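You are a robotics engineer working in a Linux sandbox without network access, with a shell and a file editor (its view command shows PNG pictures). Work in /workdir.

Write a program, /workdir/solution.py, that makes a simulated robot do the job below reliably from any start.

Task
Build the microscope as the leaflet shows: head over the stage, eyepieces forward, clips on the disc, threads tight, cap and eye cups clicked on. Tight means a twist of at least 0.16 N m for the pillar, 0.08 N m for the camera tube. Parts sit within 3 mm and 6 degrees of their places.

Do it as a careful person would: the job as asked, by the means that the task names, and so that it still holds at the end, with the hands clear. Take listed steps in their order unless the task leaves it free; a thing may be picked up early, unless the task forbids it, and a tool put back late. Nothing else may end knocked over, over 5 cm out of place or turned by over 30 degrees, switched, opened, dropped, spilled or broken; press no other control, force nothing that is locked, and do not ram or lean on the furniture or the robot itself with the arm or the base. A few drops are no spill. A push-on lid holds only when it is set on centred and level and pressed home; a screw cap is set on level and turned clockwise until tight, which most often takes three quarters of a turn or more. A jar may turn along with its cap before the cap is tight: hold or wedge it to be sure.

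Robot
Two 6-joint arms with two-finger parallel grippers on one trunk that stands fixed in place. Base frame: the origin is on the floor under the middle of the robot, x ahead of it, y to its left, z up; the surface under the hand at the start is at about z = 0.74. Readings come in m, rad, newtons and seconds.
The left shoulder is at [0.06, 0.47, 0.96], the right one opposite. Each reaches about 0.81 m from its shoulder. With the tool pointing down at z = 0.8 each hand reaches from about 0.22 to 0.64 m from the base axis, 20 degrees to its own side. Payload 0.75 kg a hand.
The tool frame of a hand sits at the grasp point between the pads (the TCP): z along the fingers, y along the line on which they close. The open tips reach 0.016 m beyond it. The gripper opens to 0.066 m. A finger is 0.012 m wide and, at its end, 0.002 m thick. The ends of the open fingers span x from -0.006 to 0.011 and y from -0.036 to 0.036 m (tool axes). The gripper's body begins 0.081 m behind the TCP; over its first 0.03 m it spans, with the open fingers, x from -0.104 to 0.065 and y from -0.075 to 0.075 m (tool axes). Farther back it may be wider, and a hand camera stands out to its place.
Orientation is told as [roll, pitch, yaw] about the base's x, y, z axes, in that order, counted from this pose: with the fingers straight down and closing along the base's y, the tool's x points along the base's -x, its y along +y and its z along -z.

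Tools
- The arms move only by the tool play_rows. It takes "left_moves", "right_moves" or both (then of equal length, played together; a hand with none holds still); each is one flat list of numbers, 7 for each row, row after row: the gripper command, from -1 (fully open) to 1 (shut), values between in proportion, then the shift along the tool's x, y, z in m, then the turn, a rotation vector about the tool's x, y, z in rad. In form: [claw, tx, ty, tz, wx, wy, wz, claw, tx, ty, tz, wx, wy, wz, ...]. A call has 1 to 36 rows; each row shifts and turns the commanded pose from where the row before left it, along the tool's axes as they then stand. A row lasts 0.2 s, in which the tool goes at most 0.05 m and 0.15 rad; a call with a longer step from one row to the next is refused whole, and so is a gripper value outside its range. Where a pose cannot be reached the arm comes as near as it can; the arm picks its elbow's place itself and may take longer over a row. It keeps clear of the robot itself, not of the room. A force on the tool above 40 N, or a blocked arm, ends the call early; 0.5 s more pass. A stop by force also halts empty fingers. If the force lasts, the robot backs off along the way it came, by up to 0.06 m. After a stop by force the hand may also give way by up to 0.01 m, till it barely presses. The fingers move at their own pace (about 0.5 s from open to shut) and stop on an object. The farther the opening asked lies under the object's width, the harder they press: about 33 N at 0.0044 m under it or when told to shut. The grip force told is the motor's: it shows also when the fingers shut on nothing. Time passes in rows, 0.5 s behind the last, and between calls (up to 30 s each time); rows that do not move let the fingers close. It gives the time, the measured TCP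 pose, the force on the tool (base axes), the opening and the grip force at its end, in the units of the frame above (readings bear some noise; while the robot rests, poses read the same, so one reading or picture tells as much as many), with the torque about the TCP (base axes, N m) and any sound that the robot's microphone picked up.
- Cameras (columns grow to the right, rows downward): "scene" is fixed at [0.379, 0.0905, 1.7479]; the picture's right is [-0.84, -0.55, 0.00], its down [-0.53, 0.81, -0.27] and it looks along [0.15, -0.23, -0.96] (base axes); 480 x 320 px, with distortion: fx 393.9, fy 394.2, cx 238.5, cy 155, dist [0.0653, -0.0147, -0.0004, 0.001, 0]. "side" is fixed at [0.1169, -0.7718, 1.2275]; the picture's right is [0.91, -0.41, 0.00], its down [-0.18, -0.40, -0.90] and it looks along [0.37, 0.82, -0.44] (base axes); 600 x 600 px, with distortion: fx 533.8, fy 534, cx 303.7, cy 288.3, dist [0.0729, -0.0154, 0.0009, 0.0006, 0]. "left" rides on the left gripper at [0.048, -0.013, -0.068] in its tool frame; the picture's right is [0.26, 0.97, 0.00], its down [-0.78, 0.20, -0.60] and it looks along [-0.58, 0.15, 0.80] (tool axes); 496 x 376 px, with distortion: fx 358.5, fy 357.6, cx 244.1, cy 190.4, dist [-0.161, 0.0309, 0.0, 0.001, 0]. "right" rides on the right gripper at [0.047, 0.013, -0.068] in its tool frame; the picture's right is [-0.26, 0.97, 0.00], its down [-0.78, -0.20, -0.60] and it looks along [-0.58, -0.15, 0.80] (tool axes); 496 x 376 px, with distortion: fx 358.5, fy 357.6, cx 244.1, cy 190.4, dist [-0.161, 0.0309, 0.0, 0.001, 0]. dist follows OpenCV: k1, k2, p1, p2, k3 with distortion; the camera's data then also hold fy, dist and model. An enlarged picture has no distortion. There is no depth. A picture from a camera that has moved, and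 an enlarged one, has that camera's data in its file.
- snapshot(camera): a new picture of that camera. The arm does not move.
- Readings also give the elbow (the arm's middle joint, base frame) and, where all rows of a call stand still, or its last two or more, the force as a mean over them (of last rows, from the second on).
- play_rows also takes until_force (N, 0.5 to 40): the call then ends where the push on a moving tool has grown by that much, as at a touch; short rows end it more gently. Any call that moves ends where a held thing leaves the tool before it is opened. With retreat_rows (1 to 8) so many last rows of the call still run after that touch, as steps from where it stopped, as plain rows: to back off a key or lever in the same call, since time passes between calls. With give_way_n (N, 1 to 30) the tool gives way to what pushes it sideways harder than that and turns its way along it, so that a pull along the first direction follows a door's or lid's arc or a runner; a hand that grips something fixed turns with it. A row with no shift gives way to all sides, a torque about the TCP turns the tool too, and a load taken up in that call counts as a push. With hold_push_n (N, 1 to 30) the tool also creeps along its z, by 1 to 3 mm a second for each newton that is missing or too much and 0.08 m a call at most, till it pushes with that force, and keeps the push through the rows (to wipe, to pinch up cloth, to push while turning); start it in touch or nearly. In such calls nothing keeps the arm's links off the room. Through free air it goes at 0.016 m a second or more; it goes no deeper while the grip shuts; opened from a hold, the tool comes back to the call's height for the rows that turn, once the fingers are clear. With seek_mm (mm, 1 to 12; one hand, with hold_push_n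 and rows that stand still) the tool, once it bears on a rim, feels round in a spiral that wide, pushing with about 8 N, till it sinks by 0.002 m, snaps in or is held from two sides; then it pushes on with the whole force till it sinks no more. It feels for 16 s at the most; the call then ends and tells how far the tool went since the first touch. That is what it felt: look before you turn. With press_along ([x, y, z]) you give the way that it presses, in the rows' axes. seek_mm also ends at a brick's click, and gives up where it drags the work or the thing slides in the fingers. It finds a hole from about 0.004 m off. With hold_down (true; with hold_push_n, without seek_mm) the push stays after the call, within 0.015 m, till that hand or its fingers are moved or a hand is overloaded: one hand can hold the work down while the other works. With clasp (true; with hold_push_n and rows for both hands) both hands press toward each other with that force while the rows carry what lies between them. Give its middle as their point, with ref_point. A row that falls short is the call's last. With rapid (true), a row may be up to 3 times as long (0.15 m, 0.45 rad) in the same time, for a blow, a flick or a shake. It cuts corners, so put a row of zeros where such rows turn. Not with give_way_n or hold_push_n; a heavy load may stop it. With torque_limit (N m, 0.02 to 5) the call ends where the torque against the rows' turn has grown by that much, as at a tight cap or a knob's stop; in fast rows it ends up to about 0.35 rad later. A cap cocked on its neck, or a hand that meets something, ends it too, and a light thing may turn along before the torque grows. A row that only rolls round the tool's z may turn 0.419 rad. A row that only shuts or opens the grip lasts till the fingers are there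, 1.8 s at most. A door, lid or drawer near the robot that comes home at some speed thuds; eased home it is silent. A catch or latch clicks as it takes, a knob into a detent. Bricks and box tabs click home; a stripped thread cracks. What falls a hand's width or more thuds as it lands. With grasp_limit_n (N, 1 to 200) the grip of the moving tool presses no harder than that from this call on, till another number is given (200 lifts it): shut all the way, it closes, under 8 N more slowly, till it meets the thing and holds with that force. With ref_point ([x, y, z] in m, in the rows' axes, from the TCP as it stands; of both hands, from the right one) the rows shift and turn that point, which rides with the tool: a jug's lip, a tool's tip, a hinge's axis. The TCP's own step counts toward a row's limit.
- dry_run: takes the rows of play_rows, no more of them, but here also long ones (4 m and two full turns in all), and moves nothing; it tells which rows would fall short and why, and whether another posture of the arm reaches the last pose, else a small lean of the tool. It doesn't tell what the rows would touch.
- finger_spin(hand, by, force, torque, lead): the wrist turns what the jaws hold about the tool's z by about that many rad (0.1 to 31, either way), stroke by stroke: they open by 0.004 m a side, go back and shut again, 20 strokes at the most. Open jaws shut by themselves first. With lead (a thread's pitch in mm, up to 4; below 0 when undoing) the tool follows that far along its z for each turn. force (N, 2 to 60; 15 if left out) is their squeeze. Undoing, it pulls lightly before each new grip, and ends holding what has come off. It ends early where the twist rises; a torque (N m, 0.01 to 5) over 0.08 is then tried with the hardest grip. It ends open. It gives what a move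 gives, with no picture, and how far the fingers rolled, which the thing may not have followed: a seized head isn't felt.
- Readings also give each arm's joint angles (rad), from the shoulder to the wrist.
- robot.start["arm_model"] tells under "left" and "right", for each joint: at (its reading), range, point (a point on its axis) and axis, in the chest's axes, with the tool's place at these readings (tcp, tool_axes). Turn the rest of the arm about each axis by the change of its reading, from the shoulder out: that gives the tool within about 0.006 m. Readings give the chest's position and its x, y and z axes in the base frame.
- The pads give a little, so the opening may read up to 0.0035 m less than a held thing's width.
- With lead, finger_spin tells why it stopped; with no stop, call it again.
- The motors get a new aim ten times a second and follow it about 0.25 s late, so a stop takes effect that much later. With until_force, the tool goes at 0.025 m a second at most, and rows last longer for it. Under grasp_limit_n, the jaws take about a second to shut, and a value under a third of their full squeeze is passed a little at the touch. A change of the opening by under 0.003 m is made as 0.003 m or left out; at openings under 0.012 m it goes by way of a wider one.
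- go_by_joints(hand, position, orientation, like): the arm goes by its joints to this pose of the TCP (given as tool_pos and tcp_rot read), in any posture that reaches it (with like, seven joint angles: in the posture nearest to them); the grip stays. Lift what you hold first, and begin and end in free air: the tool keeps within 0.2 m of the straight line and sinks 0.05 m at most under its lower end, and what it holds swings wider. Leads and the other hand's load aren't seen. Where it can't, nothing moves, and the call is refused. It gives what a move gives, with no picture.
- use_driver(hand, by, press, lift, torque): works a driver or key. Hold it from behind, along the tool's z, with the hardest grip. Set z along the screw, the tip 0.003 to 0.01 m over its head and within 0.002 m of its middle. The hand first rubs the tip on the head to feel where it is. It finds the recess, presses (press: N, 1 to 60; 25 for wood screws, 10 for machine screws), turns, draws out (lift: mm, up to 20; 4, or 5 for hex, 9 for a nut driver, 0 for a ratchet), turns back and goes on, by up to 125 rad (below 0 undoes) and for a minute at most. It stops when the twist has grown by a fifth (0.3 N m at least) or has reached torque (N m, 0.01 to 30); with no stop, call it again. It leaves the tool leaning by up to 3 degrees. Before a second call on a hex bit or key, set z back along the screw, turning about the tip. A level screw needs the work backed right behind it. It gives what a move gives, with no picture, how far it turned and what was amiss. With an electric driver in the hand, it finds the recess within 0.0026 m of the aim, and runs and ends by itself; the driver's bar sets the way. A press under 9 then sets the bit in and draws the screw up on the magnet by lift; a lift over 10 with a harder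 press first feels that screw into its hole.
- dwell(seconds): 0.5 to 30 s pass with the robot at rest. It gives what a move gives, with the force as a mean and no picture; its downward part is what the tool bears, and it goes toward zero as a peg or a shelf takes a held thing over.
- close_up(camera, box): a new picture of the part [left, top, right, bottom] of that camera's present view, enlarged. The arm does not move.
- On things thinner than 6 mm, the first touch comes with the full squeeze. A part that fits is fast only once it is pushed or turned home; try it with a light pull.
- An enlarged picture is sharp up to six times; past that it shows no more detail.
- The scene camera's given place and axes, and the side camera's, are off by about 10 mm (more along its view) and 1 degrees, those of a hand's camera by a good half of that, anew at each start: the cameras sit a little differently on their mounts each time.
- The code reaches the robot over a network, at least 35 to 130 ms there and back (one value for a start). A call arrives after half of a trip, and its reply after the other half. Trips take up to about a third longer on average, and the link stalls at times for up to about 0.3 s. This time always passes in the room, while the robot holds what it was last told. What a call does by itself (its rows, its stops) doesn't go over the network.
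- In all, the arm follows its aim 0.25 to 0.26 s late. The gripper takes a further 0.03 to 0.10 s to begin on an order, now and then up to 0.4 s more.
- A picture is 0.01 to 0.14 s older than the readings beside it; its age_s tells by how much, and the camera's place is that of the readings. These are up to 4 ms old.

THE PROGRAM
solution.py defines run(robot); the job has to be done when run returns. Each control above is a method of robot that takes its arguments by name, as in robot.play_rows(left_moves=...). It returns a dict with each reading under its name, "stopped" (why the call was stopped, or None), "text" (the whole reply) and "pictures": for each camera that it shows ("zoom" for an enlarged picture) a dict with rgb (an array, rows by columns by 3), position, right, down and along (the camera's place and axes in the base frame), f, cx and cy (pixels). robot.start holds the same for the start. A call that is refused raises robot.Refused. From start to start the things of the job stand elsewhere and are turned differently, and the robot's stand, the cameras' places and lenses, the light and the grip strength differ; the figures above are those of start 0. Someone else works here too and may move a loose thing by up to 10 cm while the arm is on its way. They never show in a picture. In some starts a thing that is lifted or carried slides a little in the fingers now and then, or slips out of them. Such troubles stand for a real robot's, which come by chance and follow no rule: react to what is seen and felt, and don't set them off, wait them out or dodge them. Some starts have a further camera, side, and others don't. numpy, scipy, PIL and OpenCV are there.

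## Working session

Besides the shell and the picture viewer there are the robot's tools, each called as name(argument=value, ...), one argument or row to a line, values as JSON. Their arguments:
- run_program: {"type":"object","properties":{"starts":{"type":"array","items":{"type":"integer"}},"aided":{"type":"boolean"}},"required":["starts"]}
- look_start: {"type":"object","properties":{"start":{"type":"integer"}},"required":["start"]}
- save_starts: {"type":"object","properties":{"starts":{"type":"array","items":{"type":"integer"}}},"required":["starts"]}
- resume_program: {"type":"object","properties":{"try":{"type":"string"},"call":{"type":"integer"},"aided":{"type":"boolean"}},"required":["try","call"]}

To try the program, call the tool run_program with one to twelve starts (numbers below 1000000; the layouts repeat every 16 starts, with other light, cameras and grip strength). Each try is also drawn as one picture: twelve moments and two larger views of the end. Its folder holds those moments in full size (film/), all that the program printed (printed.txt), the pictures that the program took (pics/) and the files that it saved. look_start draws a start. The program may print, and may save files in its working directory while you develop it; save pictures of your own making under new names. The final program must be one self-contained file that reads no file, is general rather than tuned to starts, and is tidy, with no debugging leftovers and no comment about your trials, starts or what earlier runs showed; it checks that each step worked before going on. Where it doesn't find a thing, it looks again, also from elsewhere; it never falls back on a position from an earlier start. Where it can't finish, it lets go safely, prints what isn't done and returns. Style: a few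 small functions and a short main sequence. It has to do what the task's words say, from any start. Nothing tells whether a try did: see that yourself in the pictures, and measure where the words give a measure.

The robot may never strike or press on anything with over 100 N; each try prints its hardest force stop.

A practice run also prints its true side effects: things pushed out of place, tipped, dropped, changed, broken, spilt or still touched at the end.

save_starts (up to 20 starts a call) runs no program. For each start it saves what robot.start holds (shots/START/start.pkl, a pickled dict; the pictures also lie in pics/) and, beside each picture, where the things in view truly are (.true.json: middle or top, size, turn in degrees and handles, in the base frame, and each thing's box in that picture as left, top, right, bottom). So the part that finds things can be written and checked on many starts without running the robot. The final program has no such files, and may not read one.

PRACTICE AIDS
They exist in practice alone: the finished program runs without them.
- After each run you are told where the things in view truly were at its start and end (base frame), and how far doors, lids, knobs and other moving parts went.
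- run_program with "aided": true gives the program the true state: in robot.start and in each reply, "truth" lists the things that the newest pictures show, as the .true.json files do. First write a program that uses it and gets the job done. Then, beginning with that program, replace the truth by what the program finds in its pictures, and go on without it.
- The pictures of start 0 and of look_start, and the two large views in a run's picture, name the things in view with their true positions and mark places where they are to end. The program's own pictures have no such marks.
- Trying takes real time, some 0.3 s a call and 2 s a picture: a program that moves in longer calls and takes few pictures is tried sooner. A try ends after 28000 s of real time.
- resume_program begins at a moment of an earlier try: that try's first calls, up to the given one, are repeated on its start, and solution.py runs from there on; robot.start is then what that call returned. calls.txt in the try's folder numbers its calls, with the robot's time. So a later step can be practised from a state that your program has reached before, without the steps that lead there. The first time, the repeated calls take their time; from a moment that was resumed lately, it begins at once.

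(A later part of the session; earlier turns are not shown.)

```bash
cd /workdir; ls; wc -l src/*.py; ls dev; cat src/a_kin.py src/b_shapes.py
```

```text
__pycache__
dev
pics
runs
shots
solution.py
src
start0
t1.py
  103 src/a_kin.py
  129 src/b_shapes.py
  154 src/c_vision.py
  257 src/d_arm.py
  198 src/e_room.py
   74 src/f_calib.py
   97 src/g_survey.py
  311 src/h_handle.py
  245 src/i_build.py
  114 src/j_main.py
 1682 total
ba.py
ba1.py
ba2.py
ba3.py
cover.py
draw.py
drv.py
dry.py
dry.sh
ed.py
err.pkl
err1.py
err2.py
ev.sh
expB.py
expC.py
expD.py
expE.py
expF.py
fing.py
fric.py
geo.py
holds.py
hook.py
kin.py
lagplot.py
lg.sh
lib.py
m1.py
m10.py
m11.py
m12.py
m13.py
m14.py
m2.py
m3.py
m4.py
m5.py
m6.py
m7.py
m8.py
m9.py
mg.py
mh.py
mk.sh
mont.py
off.py
params.json
plot.py
ref.py
ru.py
sets.pkl
sets2.pkl
sv.py
t.py
tr.py
truth.py
util.py
vis.py
zoom.py
"""Builds the microscope: finds the parts, calibrates both arms on the base, then fits part after part by sight and feel."""
import contextlib
import copy
import itertools
from functools import cached_property

import cv2
import numpy as np
from scipy.optimize import least_squares
from scipy.spatial import cKDTree
from scipy.spatial.transform import Rotation

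# ---------------------------------------------------------------- poses and arm geometry

UP = np.array([0.0, 0.0, 1.0])
DOWN_AXES = np.diag([-1.0, 1.0, -1.0])
UPPER, FORE, HAND, KINK = 0.30594, 0.3, 0.1998, 0.1965
LOW = np.array([-3.0, -1.55, 0.12, -3.0, 0.12, -3.0])
HIGH = np.array([3.0, 1.38, 2.85, 3.0, 2.15, 3.0])


def frame(p=(0, 0, 0), R=np.eye(3)):
    T = np.eye(4)
    T[:3, :3], T[:3, 3] = R, p
    return T


def rot(v):
    return cv2.Rodrigues(np.array(v, float))[0]


def turn_of(R):
    return Rotation.from_matrix(R).as_rotvec()


def inv(T):
    return frame(-T[:3, :3].T @ T[:3, 3], T[:3, :3].T)


def put(points, T):
    return points @ T[:3, :3].T + T[:3, 3]


def twist(A, B):
    """The shift and turn from pose A to pose B in the axes that both are given in."""
    return np.r_[B[:3, 3] - A[:3, 3], turn_of(B[:3, :3] @ A[:3, :3].T)]


def moved(T, d):
    return T @ frame(d[:3], rot(d[3:]))


def shifted(T, d):
    return frame(d) @ T


def yawed(p, yaw=0.0):
    return frame(p, rot([0, 0, yaw]))


def tool(p, heading, tilt, roll=0.0):
    """A tool pose with the fingers tilted from straight down toward the heading."""
    return frame(p, rot([0, 0, heading]) @ rot([0, -tilt, 0]) @ DOWN_AXES @ rot([0, 0, roll]))


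def forward(shoulder, q):
    """Tool pose, joint axes and joint places for heading, lift, elbow and the three wrist angles."""
    R, p, axes, places = np.eye(3), shoulder, [], []
    for k, length, a in zip((2, 1, 1, 2, 1, 2), (0, UPPER, FORE, 0, 0, HAND), q):
        axes.append(R[:, k])
        places.append(p)
        R = R @ rot(np.eye(3)[k] * a)
        p = p + R[:, 2] * length
    return frame(p, R), np.array(axes), np.array(places)


def jacobian(shoulder, q):
    T, axes, places = forward(shoulder, q)
    return np.vstack([np.cross(axes, T[:3, 3] - places).T, axes.T])


def weight(shoulder, q):
    """The moment of the arm's own weight about each joint."""
    T, axes, at = forward(shoulder, q)
    links = [(1, 0.8, at[1] + at[2]), (3, 0.8, at[2] + at[4]), (5, 1.0, at[4] + T[:3, 3])]
    return sum((np.cross(mid / 2 - at, -9.8 * mass * UP) * axes).sum(1) * (np.arange(6) <= last)
               for last, mass, mid in links)


def inverse(shoulder, T, near=None):
    """Joint angles for a tool pose, with the wrist bent one way and wound as in the given posture; None out of reach."""
    w = T[:3, 3] - HAND * T[:3, 2] - shoulder
    c = (w @ w - UPPER ** 2 - FORE ** 2) / (2 * UPPER * FORE)
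    if abs(c) >= 1:
        return None
    bend = np.arccos(c)
    heading = np.arctan2(w[1], w[0])
    lift = np.arctan2(np.hypot(w[0], w[1]), w[2]) - np.arctan2(FORE * np.sin(bend), UPPER + FORE * c)
    R = (rot([0, 0, heading]) @ rot([0, lift + bend, 0])).T @ T[:3, :3]
    wrist = np.array([np.arctan2(R[1, 2], R[0, 2]), np.arccos(np.clip(R[2, 2], -1, 1)), np.arctan2(R[2, 1], -R[2, 0])])
    if near is not None:
        wrist = near[3:] + (wrist - near[3:] + np.pi) % (2 * np.pi) - np.pi
    return np.r_[heading, lift, bend, wrist]


# ---------------------------------------------------------------- shapes (sizes in mm)

BLACK, GREY, RED, STEEL, WHITE = 0.05, 0.15, 0.35, 0.6, 0.9


class Mesh:
    """Quads and their edges, joined from solids that are given as stacks of rings."""

    def __init__(self, *solids):
        self.solids, (v, f, e, side, tone) = solids, ([] for _ in range(5))
        for rings, shade in solids:
            K, N, _ = rings.shape
            k, n = np.meshgrid(np.arange(K), np.arange(N), indexing="ij")
            first = sum(map(len, v))
            ids = lambda *steps: first + np.stack([(k + a) % K * N + (n + b) % N for a, b in steps], -1).reshape(K * N, -1)
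            v.append(rings.reshape(-1, 3) / 1000)
            f.append(ids((0, 0), (0, 1), (1, 1), (1, 0)))
            e += [ids((0, 0), (0, 1)), ids((0, 0), (1, 0))]
            side += [ids((0, 0), (-1, 0)), ids((0, 0), (0, -1))]
            tone.append(np.repeat(np.broadcast_to(shade, K), N))
        self.v, self.f, e, side, self.tone = map(np.concatenate, (v, f, e, side, tone))
        quad = self.v[self.f]
        n = np.cross(quad[:, 2] - quad[:, 0], quad[:, 3] - quad[:, 1])
        self.n = n / (np.linalg.norm(n, axis=1, keepdims=True) + 1e-18)
        real = np.linalg.norm(self.v[e[:, 0]] - self.v[e[:, 1]], axis=1) > 1e-5
        self.e, self.side = e[real], side[real]
        a, b = self.side.T
        self.crease = ((self.n[a] * self.n[b]).sum(1) < 0.85) | (self.tone[a] != self.tone[b])
        self.middle = (self.v.min(0) + self.v.max(0)) / 2

    def placed(self, T):
        return [(put(rings / 1000, T) * 1000, tone) for rings, tone in self.solids]

    def cloud(self, spacing):
        """Points spread over the surface."""
        points = []
        for a, b, c, d in self.v[self.f]:
            u, w = (np.linspace(0, 1, 2 + int(np.linalg.norm(side, axis=1).max() / spacing))
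                    for side in ([b - a, c - d], [d - a, c - b]))
            near, far = a + np.outer(u, b - a), d + np.outer(u, c - d)
            points.append((near + w[:, None, None] * (far - near)).reshape(-1, 3))
        points = np.concatenate(points)
        return points[np.unique(np.rint(points / spacing), axis=0, return_index=True)[1]]

    @cached_property
    def tree(self):
        return cKDTree(self.cloud(0.003))

    @cached_property
    def coarse(self):
        return self.cloud(0.012)


def at(x=0, y=0, z=0, turn=(0, 0, 0)):
    return frame((x, y, z), rot(np.radians(turn)))


def lathe(profile, tone, place=np.eye(4), n=48):
    r, z = np.array(profile, float).T
    a = np.arange(n) * 2 * np.pi / n
    return put(np.stack([np.outer(r, np.cos(a)), np.outer(r, np.sin(a)), np.outer(z, np.ones(n))], -1), place), tone


def rod(r, z0, z1, bevel=0):
    return [(0, z0), (r, z0), *([(r, z1 - bevel)] if bevel else []), (r - bevel, z1), (0, z1)]


def ring(bore, r, z0, z1, funnel=0, bevel=0):
    return [(bore, z0), *rod(r, z0, z1, bevel)[1:-1], (bore + funnel, z1), *([(bore, z1 - funnel)] if funnel else [])]


def loft(sections, tone, place=np.eye(4)):
    ends = [[np.mean(s, 0)] * len(s) for s in (sections[0], sections[-1])]
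    return put(np.array([ends[0], *sections, ends[1]], float), place), tone


def plate(x0, x1, y, z, corner):
    a = np.radians(np.arange(4)[:, None] * 90 + np.linspace(0, 90, 6)).ravel()
    hubs = [[x1 - corner, y - corner], [x0 + corner, y - corner], [x0 + corner, corner - y], [x1 - corner, corner - y]]
    return np.c_[np.repeat(hubs, 6, 0) + corner * np.c_[np.cos(a), np.sin(a)], np.full(24, z)]


def slab(x0, x1, y, z0, z1, corner, tone, below=0, above=0):
    """A box with round corners, and with its lower and upper edges rounded by these radii."""
    arc = lambda r: [(r - r * np.cos(a), r - r * np.sin(a)) for a in np.radians([0, 30, 60, 90])[:4 if r else 1]]
    levels = [(d, z0 + h) for d, h in arc(below)[::-1]] + [(d, z1 - h) for d, h in arc(above)]
    return loft([plate(x0 + d, x1 - d, y - d, z, corner - d) for d, z in levels], tone)


def fingers(gap):
    """Both fingers in the tool frame, for an opening in m."""
    g = gap * 500
    section = lambda x0, x1, i, o0, o1, z, s: [(x1, s * (g + i), z), (x1, s * (g + o1), z), (x0, s * (g + o0), z), (x0, s * (g + i), z)][::s]
    return Mesh(*[loft([section(-23, 15, 5.3, 18.5, 23.5, -34, s), section(-5, 5, 0, 1.6, 1.6, 16, s)], BLACK) for s in (1, -1)])


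def ocular(side):
    """The mouth of one of the head's two slanted tubes."""
    return at(-43.7, 30 * side, 111.9, (0, -30, 0))


SHAPES = {
    "base": Mesh(slab(-105, 105, 75, 0, 22, 16, WHITE, 3.3, 3.3), lathe(ring(28.5, 32.6, 22, 22.4), BLACK, at(-28)),
                 *[lathe(ring(3.3, 7.4, 22, 30.3, 0.6), STEEL, at(-28, y), 24) for y in (56, -56)],
                 lathe(rod(18.7, 22, 24.8), WHITE, at(72), 32), lathe(rod(4.8, 24.8, 38.7, 1), STEEL, at(72), 24)),
    "disc": Mesh(lathe(rod(28, 0.5, 8.3), WHITE)),
    "clip": Mesh(lathe(rod(2.5, 0, 8), STEEL, n=16), lathe(rod(6.5, 9, 21.7, 1), STEEL, n=24), slab(-4, 38, 4.5, 8, 9, 0.2, STEEL)),
    "pillar": Mesh(lathe([(0, 0), (14, 0), (14, 84.7), (11, 84.7), (11, 168), (9.1, 171), (5.8, 171), (5.8, 177.3), (5.2, 178), (0, 178)], STEEL)),
    "collar": Mesh(lathe(ring(11.5, 19, 0, 14, 1.2), BLACK)),
    "arm": Mesh(slab(-20.1, 20.1, 20.1, 0, 52, 5.5, WHITE), lathe(rod(12.1, 52, 52.1), GREY, n=32),
                slab(-54, -20, 17.1, 0, 46, 2.7, WHITE, 0, 2.5), slab(-71, -53, 14, 0, 17.5, 1, WHITE),
                lathe(ring(25.5, 32, 0, 17.8, 2), WHITE, at(-100.2)),
                *[lathe(rod(15.7, 22, 36, 1.5), BLACK, at(-36.1, 0, 26, (90 * s, 0, 0)), 24) for s in (1, -1)]),
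    "cap": Mesh(lathe(rod(13, 0, 16, 3), BLACK)),
    "head": Mesh(lathe([(0, 0), (23.3, 0), (24.8, 1.5), (24.8, 46), (0, 46)], BLACK), slab(-32.4, 33.3, 28.9, 46, 88, 12, WHITE, 2.7, 2.7),
                 lathe(rod(14.9, 88, 91.1), BLACK, at(15.3), 32), lathe(rod(10.6, 91.1, 99.1, 1), STEEL, at(15.3), 32),
                 *[lathe(ring(11.9, 15, -22, 0, 1.2, 0.5), BLACK, ocular(s), 32) for s in (1, -1)],
                 *[lathe([(0, -54), (17.7, -54), (18, -26.4), (15, -22), (0, -22)], [WHITE] * 3 + [GREY] * 2, ocular(s), 32) for s in (1, -1)]),
    "tube": Mesh(lathe([(0, 0), (15.1, 0), (15.1, 42.7), (14.6, 44), (13.2, 44), (12, 42.7), (12, 22), (0, 22)], STEEL)),
    "camera": Mesh(lathe([(0, 0), (11.5, 0), (11.5, 18), (20, 18), (20, 48), (18, 50), (9, 50), (0, 50)], [BLACK] * 2 + [RED] * 4 + [BLACK] * 2)),
    "eyepiece": Mesh(lathe([(0, 0), (11.5, 0), (11.5, 19), (14.9, 19), (14.9, 35), (12, 35), (12, 42), (11, 43), (9, 43), (0, 43)],
                           [STEEL] * 2 + [BLACK] * 6 + [GREY] * 2)),
    "cup": Mesh(lathe([(12.4, 0), (16.2, 0), (16.2, 7.5), (18.2, 9.3), (18.2, 16.9), (15.9, 16.9), (13.5, 14.6), (13.5, 9.1), (12.4, 9.1)], BLACK)),
    "rest": Mesh(slab(-24, 24, 104, 0, 16, 3.5, GREY)),
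    "cradle": Mesh(lathe(ring(12, 24, 0, 19.5), GREY)),
    "foot": Mesh(lathe(rod(34, 0, 7.5), GREY)),
}
```

```bash
cd /workdir; cat src/d_arm.py src/e_room.py
```

```text
# ---------------------------------------------------------------- one arm

STIFFNESS = np.array([200.0, 200.0, 500.0, 90.0, 140.0, 30.0])
LEARNING = np.array([0.15, 0.4, 0.25, 0.0, 0.1, 0.0])
OPEN = 0.066
MASS = {"pillar": 0.25, "arm": 0.35, "head": 0.55, "camera": 0.06, "eyepiece": 0.04}
LIFTABLE, SPARE = 12.0, 0.45


class Trouble(Exception):
    """A step did not come out as it should."""


class Arm:
    """Moves the true tool: it allows for the errors of the readings and for the friction in the joints."""

    def __init__(self, robot, name):
        self.robot, self.name, start = robot, name, robot.start
        self.shoulder = np.add(start["chest position"], start["arm_model"][name]["point"][1])
        self.mirror = np.array([-1, 1, 1, -1, 1, -1]) if name == "left" else np.ones(6)
        self.errors = np.zeros(18)
        self.way = np.ones(6)
        self.lag = np.zeros((2, 6))
        self.claw, self.held, self.hold, self.course, self.sounds = -1.0, None, None, None, 0
        self.note(start)
        self.aim = self.reading
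        self.picture_box = [0, 0, *start["pictures"][name]["rgb"].shape[1::-1]]
        self.last_view = View(start["pictures"][name])
        self.mount = self.given_mount = inv(self.reading) @ self.last_view.T

    def note(self, reply):
        get = lambda key: np.array(reply[f"{self.name}_{key}"])
        self.reading = frame(get("tool_pos"), Rotation.from_euler("xyz", get("tcp_rot")).as_matrix() @ DOWN_AXES)
        rough = get("joint angles")[[0, 1, 3, 4, 5, 6]] * self.mirror + [0, KINK, -KINK, 0, 0, 0]
        fine = inverse(self.shoulder, self.reading, rough)
        self.q = rough if fine is None or abs(fine - rough).max() > 0.006 else (fine + rough) / 2
        self.gap, self.force, self.torque = float(get("finger_gap")), get("ft_force"), get("torque")
        self.reply = reply
        self.sounds += "click" in reply["text"] or "snap" in reply["text"]

    def burden(self, q):
        """The moment of the held part's weight about each joint."""
        if self.held is None:
            return np.zeros(6)
        T, axes, places = forward(self.shoulder, q)
        return (np.cross(put(self.held.mesh.middle, T @ self.hold) - places, -9.8 * MASS.get(self.held.kind, 0.02) * UP) * axes).sum(1)

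    def overload(self, q, thing):
        """By how many N m the arm and this load outweigh what the shoulder can raise; it can still hold and lower more."""
        reach = np.hypot(*(forward(self.shoulder, q)[0][:2, 3] - self.shoulder[:2]))
        return weight(self.shoulder, q)[1] + 9.8 * reach * MASS.get(thing and thing.kind, 0) - LIFTABLE

    def bias(self, q, errors):
        return errors[:6] + np.r_[0, errors[[6, 7, 8, 8]], 0] * (weight(self.shoulder, q) + self.burden(q))

    def pose(self, q=None, errors=None):
        """Where the tool truly is at these joint readings."""
        q, errors = self.q if q is None else q, self.errors if errors is None else errors
        return moved(forward(self.shoulder + errors[9:12], q + self.bias(q, errors))[0], errors[12:])

    def joints(self, T):
        """The joint readings that put the tool at T, or None where it cannot be."""
        true = inverse(self.shoulder + self.errors[9:12], T @ inv(moved(np.eye(4), self.errors[12:])))
        if true is None:
            return None
        q = true - self.bias(true - self.errors[:6], self.errors)
        return q if (q > LOW).all() and (q < HIGH).all() else None

    def posture(self, T):
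        if (q := self.joints(T)) is None:
            raise Trouble(f"a place is out of the {self.name} arm's reach")
        return q

    def trail(self, q, way):
        """How far each joint rests from its command after moving this way."""
        own, burden = weight(self.shoulder, q), self.burden(q)
        middle = np.array([0, 0.16, 0.07, 0, 0, 0]) * abs(own)
        half = [0.07, 0, 0, 0.03, 0.08, 0.03] + np.array([0, 0.125, 0.055, 0, 0, 0]) * abs(own + burden)
        return np.radians(middle - way * half) + burden / STIFFNESS + np.where(way > 0, *self.lag)

    def send(self, commands, **options):
        """Plays rows through these commanded joint angles; tells whether they all ran."""
        rows, aim = [], self.aim
        for q in commands:
            step = twist(np.eye(4), inv(aim) @ forward(self.shoulder, q)[0])
            pieces = 1 + int(max(np.linalg.norm(step[:3]) / 0.048, np.linalg.norm(step[3:]) / 0.145))
            start = aim
            for k in range(1, pieces + 1):
                goal = moved(start, step * k / pieces)
                rows.append([self.claw, *twist(np.eye(4), inv(aim) @ goal)])
                aim = goal
        return self.play(rows, **options)

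    def play(self, rows, **options):
        for k in range(0, len(rows), 36):
            self.note(self.robot.play_rows(**{self.name + "_moves": np.ravel(rows[k:k + 36]).tolist()}, **options))
            if self.reply["stopped"]:
                self.aim = self.reading
                if self.held is not None and self.held.kind != "cup" and "left the tool" in self.reply["stopped"]:
                    raise self.loss()
                return False
            if "out of reach" in self.reply["text"]:
                self.jump(self.q)
                return False
            for row in rows[k:k + 36]:
                self.aim = moved(self.aim, row[1:])
        return True

    def loss(self):
        """Notes that the held part is gone."""
        lost, self.held = self.held, None
        lost.T = self.pose() @ self.hold
        return Trouble(f"the {lost.kind} slipped out of the fingers")

    def follow(self, path, learn=False, **options):
        """Goes through these joint readings, taking up the joints' slack wherever one turns back."""
        commands, last = [], self.q
        for q in path:
            way = np.where(abs(q - last) > 0.0012, np.sign(q - last), self.way)
            if way[1] != self.way[1]:
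                commands.append(last - self.trail(last, way))
            self.way, last = way, q
            commands.append(q - self.trail(q, way))
        done = self.send(commands, **options)
        if done and learn:
            self.lag[(self.way < 0).astype(int), np.arange(6)] += LEARNING * np.clip(self.q - last, -0.01, 0.01)
        return done

    def sweep(self, *stops):
        """Goes from stop to stop in joint space."""
        path, last = [], self.q
        for q in stops:
            length = np.linalg.norm(self.pose(q)[:3, 3] - self.pose(last)[:3, 3])
            toil = (last - q)[1] * (max(self.overload(last, self.held), self.overload(q, self.held)) > -0.8)
            count = 1 + int(max(abs(q - last).max() / 0.09, length / 0.035, toil / 0.012))
            path += list(np.linspace(last, q, count + 1)[1:])
            last = q
        if not self.follow(path, learn=True):
            raise Trouble(f"the {self.name} arm was stopped on its way")

    def line(self, *goals, pace=0.012, **options):
        """Goes straight from tool pose to tool pose, by at most pace per row."""
        start, path = self.pose(), [self.q]
        for goal in goals:
            step = twist(np.eye(4), inv(start) @ goal)
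            count = 1 + int(max(np.linalg.norm(step[:3]), 0.2 * np.linalg.norm(step[3:])) / pace)
            for k in range(1, count + 1):
                path.append(self.posture(moved(start, step * k / count)))
                if abs(path[-1] - path[-2]).max() > 2:
                    raise Trouble(f"the {self.name} wrist is at its end")
            start = goal
        return self.follow(path[1:], **options)

    def lift(self, height):
        """Raises the tool: straight up, or by the elbow alone where the shoulder cannot."""
        _, axes, places = forward(self.shoulder, self.q)
        way = np.cross(axes[2], places[4] - places[2]) if self.overload(self.q, self.held) > SPARE else UP
        self.line(shifted(self.pose(), height * way / way[2]), pace=0.005)

    def slant(self, goal, direction, slope=0.3):
        """Sets the course of a feed: a line to the goal, so slanted that waist, shoulder and elbow never have to turn back on it."""
        waist, shoulder, elbow = np.linalg.inv(jacobian(self.shoulder, self.posture(goal)))[:3, :3]
        steer = np.array([waist, elbow, direction])
        sideways, rates = np.linalg.inv(steer)[:, :2], steer[:2] @ direction
        way = np.where(rates > [0, 0.2], 1, -1)
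        most = rates[1] - shoulder @ direction / (shoulder @ sideways[:, 1]) if rates[1] > 0.2 else np.inf
        wanted = way * np.maximum(way * rates, slope / np.linalg.norm(sideways, axis=0))
        line = direction + sideways @ (np.minimum(wanted, [np.inf, abs(most) / 2]) - rates)
        self.course = line, steer, way, abs(most)
        return line

    def run_up(self, goal, direction, distance, slope=0.3):
        """Goes down the course to the start of a feed."""
        line = self.slant(goal, direction, slope)
        return self.line(*[shifted(goal, -d * line) for d in (distance + 0.01, distance)], pace=0.006, learn=True)

    def shift(self, step):
        return self.play([[self.claw, *(step @ self.aim[:3, :3]), 0, 0, 0]])

    def softness(self, direction):
        """How far the tool gives way for each newton."""
        return ((direction @ jacobian(self.shoulder, self.q)[:3]) ** 2 / STIFFNESS).sum()

    def feed(self, goal, point=np.zeros(3), short=0.0, pace=0.001):
        """Steers a point of the tool down the course to its goal, or short of it, till it meets something; gives what it misses by."""
        line, steer, way, most = self.course
        lost, free, miss = 0.0, self.force, put(point, goal) - put(point, self.pose())
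        while miss @ steer[2] > short + pace / 2 and lost < 0.004 + 6 * self.softness(steer[2]):
            left = miss @ steer[2]
            step = np.clip(left / 4, pace, 4 * pace)
            turns = steer[:2] @ (step * line + 0.7 * np.clip(miss - left * line, -0.003, 0.003))
            if not self.shift(np.linalg.solve(steer, [*np.minimum(way * np.maximum(way * turns, 0), [np.inf, most * step]), step])):
                break
            miss = put(point, goal) - put(point, self.pose())
            gain = left - miss @ steer[2]
            lost = lost + step - gain if gain < 0.3 * step else 0.0
            if (free - self.force) @ steer[2] > 10:
                break
        if lost > 0.002 and not self.reply["stopped"]:
            self.shift(-lost * line)
        return miss

    def drive(self, direction, depth, force, goal=None, enough=0.0):
        """Pushes ahead till it is that deep, clicks or bears this force, and shakes if that is not deep enough; gives how far it got."""
        start, heard = self.pose(), self.sounds
        offset, across = self.q - inverse(self.shoulder, self.aim, self.q), np.cross(direction, [0, 1, 0])
        got, push, step, stalls = 0.0, 0.0, 0.0015, 0
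        while got < depth and stalls < 2 + 6 * (got < enough) and self.sounds == heard:
            guide = start if goal is None or got < 0.008 else shifted(goal, direction * ((start - goal)[:3, 3] @ direction))
            shake = min(0.002, 0.0005 * stalls) * (stalls > 1) * rot(2.4 * stalls * direction) @ across
            q = self.joints(shifted(guide, (got + step) * direction + shake))
            if q is None:
                break
            J = jacobian(self.shoulder, q)
            rates = np.linalg.solve(J, np.r_[direction + shake / 0.001, 0, 0, 0])
            edge, other = self.trail(q, np.sign(rates)), self.trail(q, -np.sign(rates))
            offset = np.where((abs(offset - edge) > 0.4 * abs(other - edge)) & (abs(rates) > 0.25), edge, offset)
            if not self.send([q - offset + J[:3].T @ direction * push / STIFFNESS]):
                break
            gain = (self.pose() - start)[:3, 3] @ direction - got
            got += max(gain, 0)
            if gain < 0.4 * step:
                push, step, stalls = min(force, 1.3 * push + 1.5), 0.0015, stalls + (push >= force)
            else:
                push, stalls = max(0, push - gain / self.softness(direction)), 0
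                step = np.clip(min(got, depth - got) / 4, 0.0015, 0.008)
        self.send([self.q - offset])
        self.way = np.where(offset > self.trail(self.q, np.zeros(6)), -1, 1)
        return got

    def jump(self, q):
        """Goes by the joints through free air, which also makes the commanded pose known."""
        T = forward(self.shoulder, q)[0]
        like = np.insert((q - [0, KINK, -KINK, 0, 0, 0]) * self.mirror, 2, 0)
        angles = Rotation.from_matrix(T[:3, :3] @ DOWN_AXES).as_euler("xyz")
        with contextlib.suppress(self.robot.Refused):
            self.note(self.robot.go_by_joints(hand=self.name, position=T[:3, 3].tolist(), orientation=angles.tolist(), like=like.tolist()))
            self.aim = T

    def open(self, gap=OPEN):
        self.claw = float(np.clip(1 - gap / 0.033, -1, 1))
        self.play([[self.claw, 0, 0, 0, 0, 0, 0]] * 2)

    def shut(self, force):
        self.claw = 1.0
        self.play([[1, 0, 0, 0, 0, 0, 0]] * 6, grasp_limit_n=force)

    def look(self):
        """A picture from the hand, with the camera's true pose."""
        reply = self.robot.close_up(camera=self.name, box=self.picture_box)
        view = View(reply["pictures"]["zoom"])
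        self.q = self.q + np.linalg.solve(jacobian(self.shoulder, self.q), twist(self.reading, view.T @ inv(self.given_mount)))
        self.reading, view.T = view.T @ inv(self.given_mount), self.pose() @ self.mount
        self.last_view = view
        return view


# ---------------------------------------------------------------- things, free space and ways through it

TABLE = 0.74
ROUND = set(SHAPES) - {"base", "rest", "head", "arm", "clip"}
HOLDERS = {"rest": [("eyepiece", (0, y, 0.004), 0) for y in (-0.019, -0.079)] + [("clip", (0, y, 0.008), np.pi) for y in (0.04, 0.086)],
           "foot": [("pillar", (0, 0, 0.008), 0)], "cradle": [("camera", (0, 0, 0.002), 0)]}


class Thing:
    """A part or holder and its pose; it rides on the holder that it stands in or on the part that it has been fitted to."""

    def __init__(self, kind, T):
        self.kind, self.T, self.mesh, self.parent, self.riders = kind, T, SHAPES[kind], None, []
        self.match, self.tries = np.inf, 0

    @property
    def fitted(self):
        return self.parent is not None and self.parent.kind not in HOLDERS

    def move_to(self, T):
        for rider in self.riders:
            rider.move_to(T @ inv(self.T) @ rider.T)
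        self.T = T

    def join(self, parent):
        if self.parent is not None:
            self.parent.riders.remove(self)
        if parent is not None:
            parent.riders.append(self)
        self.parent = parent


def heavy(thing):
    return thing is not None and MASS.get(thing.kind, 0) > 0.2


def solid_points(spacing, *sections):
    """Points on a solid that is given by sections (x0, x1, y0, y1, z at x0, z at x1)."""
    return Mesh(loft([[(x1, y0, z1), (x1, y1, z1), (x0, y1, z0), (x0, y0, z0)] for x0, x1, y0, y1, z0, z1 in sections], BLACK)).cloud(spacing)


FINGER = np.r_[solid_points(0.005, (-23, 15, 5, 23, -34, -34), (-5, 5, 0, 2, 16, 16)),
               solid_points(0.012, (-30, 23, 6, 28, -78, -78), (-30, 23, 6, 28, -52, -52), (-23, 15, 5, 23, -34, -34))]
PALM = np.r_[solid_points(0.014, (-36, 29, -75, 75, -118, -118), (-30, 23, -75, 75, -78, -78)),
             solid_points(0.012, (38, 61, -24, 24, -90, -80), (38, 52, -24, 24, -76, -66)),
             solid_points(0.014, (-115, -76, -26, 26, -129, -145), (-101, -40, -26, 26, -94, -118))]


def hand_points(arm, q, gap):
    """Points on the hand and forearm, each with a radius; the fingertips come first."""
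    T, (_, _, at_joint) = arm.pose(q), forward(arm.shoulder, q + arm.errors[:6])
    finger = FINGER[np.argsort(-FINGER[:, 2])] + [0, gap / 2, 0]
    near = put(np.r_[np.stack([finger, finger * [1, -1, 1]], 1).reshape(-1, 3), PALM], T)
    links = np.r_[np.linspace(put(-0.125 * UP, T), at_joint[4], 4), np.linspace(at_joint[4], at_joint[2], 9)]
    return np.r_[near, links], np.repeat([0, 0.01, 0.045], [2 * len(FINGER), len(PALM), len(links)])


TIPS = 2 * int((FINGER[:, 2] > -0.004).sum())


def step_aside(arm, q, rng):
    """A posture near this one: drawn back and raised, swung about the wrist, or changed at random."""
    T, overloaded = arm.pose(q), arm.overload(q, arm.held) > SPARE
    back, rise = rng.uniform(0, 0.12, 2) * rng.integers(2, size=2) + 0.01
    wrist, swung = frame(put(-HAND * UP, T)), rng.random() < 0.25 + 0.5 * overloaded
    near = arm.joints(wrist @ frame(R=rot(rng.uniform([-0.2, -0.2, -1.3], [0.2, 0.2, 1.3]))) @ inv(wrist) @ T if swung
                      else shifted(T @ frame(-back * UP), rise * UP))
    if (swung or rng.random() < 0.5) and strain(near) < 10 and abs(near - q).max() < 1.4:
        return np.r_[q[:3], near[3:]] if swung else near
    step = rng.uniform(0.05, 0.5) * rng.normal([0, -0.6, 0, 0, 0, 0], [0.5, 0.5, 0.8, 0.7, 0.7, 0.7])
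    return np.clip(q + step * [1, not overloaded, 1, 1, 1, 1], LOW + [0, 0, 0.25, 0, 0.15, 0], HIGH)


def route(arm, goal, passable):
    """The shortest chain of passable legs that is found as two trees of postures grow from the ends, or None."""
    rng, outward, inward, tried = np.random.default_rng(int(arm.reply["clock"])), [[arm.q]], [[goal]], set()
    length = lambda chain: np.linalg.norm(np.diff(chain, axis=0) * [2, 2, 1.3, 0.6, 0.6, 0.3], axis=1).sum()
    for growth in (0, 12, 12, 16, 24, 32, 48, 64):
        for _ in range(growth):
            ahead, behind = (tree[int(len(tree) * rng.random() ** 2)] for tree in (outward, inward))
            a, b = step_aside(arm, ahead[-1], rng), step_aside(arm, behind[0], rng)
            outward += [ahead + [a]] * passable(ahead[-1], a)
            inward += [[b] + behind] * passable(b, behind[0])
        pairs = set(itertools.product(range(len(outward)), range(len(inward)))) - tried
        for i, j in sorted(pairs, key=lambda pair: length(outward[pair[0]] + inward[pair[1]]))[:100]:
            tried.add((i, j))
            if passable(outward[i][-1], inward[j][0]):
                return outward[i][1:] + inward[j]


class Room:
    """The things on the table and the two arms."""

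    def __init__(self, robot):
        self.robot, self.things = robot, []
        self.right_edge, self.left_edge, self.scene_error = -0.26, 0.18, 0.0
        self.arms = [Arm(robot, name) for name in ("right", "left")]

    def all(self, kind):
        return [thing for thing in self.things if thing.kind == kind]

    def one(self, kind):
        return self.all(kind)[0]

    def but(self, *things):
        return [thing for thing in self.things if thing not in things]

    def other(self, arm):
        return self.arms[arm is self.arms[0]]

    def space(self, points, radii, things, spared=()):
        """The least distance of these balls from the furniture and the things; fingertips may come near the spared ones."""
        x, y, z = (points - [np.mean([arm.errors[9] for arm in self.arms]), 0, 0]).T
        furniture = np.minimum.reduce([z - TABLE + 0.006 * (np.arange(len(z)) < TIPS) * bool(spared),
                                       np.maximum(x - 0.19, z - 0.84),
                                       np.maximum((0.765 - x) * 0.88 + (z - TABLE) * 0.47, z - 1.03),
                                       np.maximum.reduce([self.left_edge - y, 0.42 - x, z - TABLE - 0.025])])
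        least = min(0.06, (furniture - radii).min())
        for thing in things:
            first, room_for = (TIPS, np.maximum(radii[TIPS:] - 0.007, 0)) if thing in spared else (0, radii)
            local, tree = put(points[first:], inv(thing.T)), thing.mesh.tree
            near = np.linalg.norm(np.maximum(0, np.maximum(tree.mins - local, local - tree.maxes)), axis=1) - room_for < least
            if near.any():
                least = min(least, (tree.query(local[near])[0] - room_for[near]).min())
        return least

    def clearance(self, arm, q, gap=None, things=None, spared=(), load=None, alone=True):
        """The free space round the arm at these joint readings, and round the load (points in the tool frame)."""
        points, radii = hand_points(arm, q, arm.gap if gap is None else gap)
        if load is not None:
            points, radii = np.r_[points, put(load, arm.pose(q))], np.r_[radii, np.zeros(len(load))]
        least = self.space(points, radii, things or self.but(arm.held), spared)
        other = self.other(arm)
        if not alone and np.linalg.norm(other.reading[:3, 3] - points[0]) < 0.5:
            theirs, their_radii = hand_points(other, other.q, other.gap)
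            distance, k = cKDTree(theirs).query(points)
            least = min(least, (distance - radii - their_radii[k]).min() - 0.01)
        return least

    def travel(self, arm, goal, margin=0.03):
        """Takes the arm and its load to these joint readings, round whatever stands between."""
        load = None if arm.held is None else put(arm.held.mesh.coarse, arm.hold)
        room_at = lambda q: self.clearance(arm, q, load=load, alone=False)
        lean = lambda q: np.arccos(min(1, (arm.pose(q) @ arm.hold)[2, 2])) if heavy(arm.held) else 0
        ends = [(arm.pose(q)[:3, 3], room_at(q)) for q in (arm.q, goal)]

        def free(q):
            tip, least = arm.pose(q)[:3, 3], margin / ease
            return lean(q) < 0.35 * ease + max(lean(arm.q), lean(goal)) \
                and room_at(q) >= min(least, *(space + 5 * least * np.linalg.norm(tip - end) - 0.002 for end, space in ends))

        def passable(a, b):
            path = np.linspace(a, b, 2 + int(abs((b - a) * [2, 2, 1.3, 1, 1, 0.6]).max() / 0.05))[1:]
            return bool(b[1] > a[1] - 0.001 or all(arm.overload(q, arm.held) < SPARE + 0.05 * (ease - 1) for q in path)) \
                and all(free(q) for first in (3, 1, 2, 0) for q in path[first::4])

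        for ease in (1, 1.5, 2.3, 3.5):
            if stops := route(arm, goal, passable):
                return arm.sweep(*stops)
        raise Trouble(f"no free way for the {arm.name} arm")

    def home(self, arm):
        side = np.sign(arm.shoulder[1])
        return inverse(arm.shoulder, tool([0.24, 0.7 * side, 1.06], 0.8 * side, 0.1))

    def park(self, arm):
        if abs(arm.q - self.home(arm)).max() > 0.1:
            self.travel(arm, self.home(arm))
            arm.jump(self.home(arm))

    def scene(self, view, arm=None, but=None):
        """Everything that may hide something else from this camera, in its frame."""
        world = inv(view.T)
        meshes = [(t.mesh, world @ t.T) for t in self.but(but, arm and arm.held)]
        if arm is not None:
            meshes.append((fingers(arm.gap), inv(arm.mount)))
            if arm.held not in (None, but):
                meshes.append((arm.held.mesh, inv(arm.mount) @ arm.hold))
        return meshes


def strain(q):
    """How awkward a posture is: nearly stretched, with the wrist nearly straight or wound up."""
    if q is None or q[2] < 0.36 or q[4] < 0.24 or (q > HIGH - 0.05).any() or (q < LOW + 0.05).any():
        return np.inf
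    return (0.6 / q[2]) ** 2 + (0.3 / q[4]) ** 2 + 0.1 * q[3] ** 2 + 0.04 * q[5] ** 2


def sights(room, arm, point, near, far, margin):
    """Easy and free postures from which the hand's camera looks at a point."""
    rng, outward = np.random.default_rng(int(arm.reply["clock"])), np.arctan2(*(point - arm.shoulder)[1::-1])
    for _ in range(2000):
        camera = tool(point, outward + rng.uniform(-1.2, 1.2), rng.uniform(0.3, 1.05), rng.uniform(-1.3, 1.3) + np.pi / 2)
        q = arm.joints(camera @ frame(-rng.uniform(near, far) * UP) @ inv(arm.mount))
        if strain(q) < 2.5 and room.clearance(arm, q) > margin:
            yield q
```

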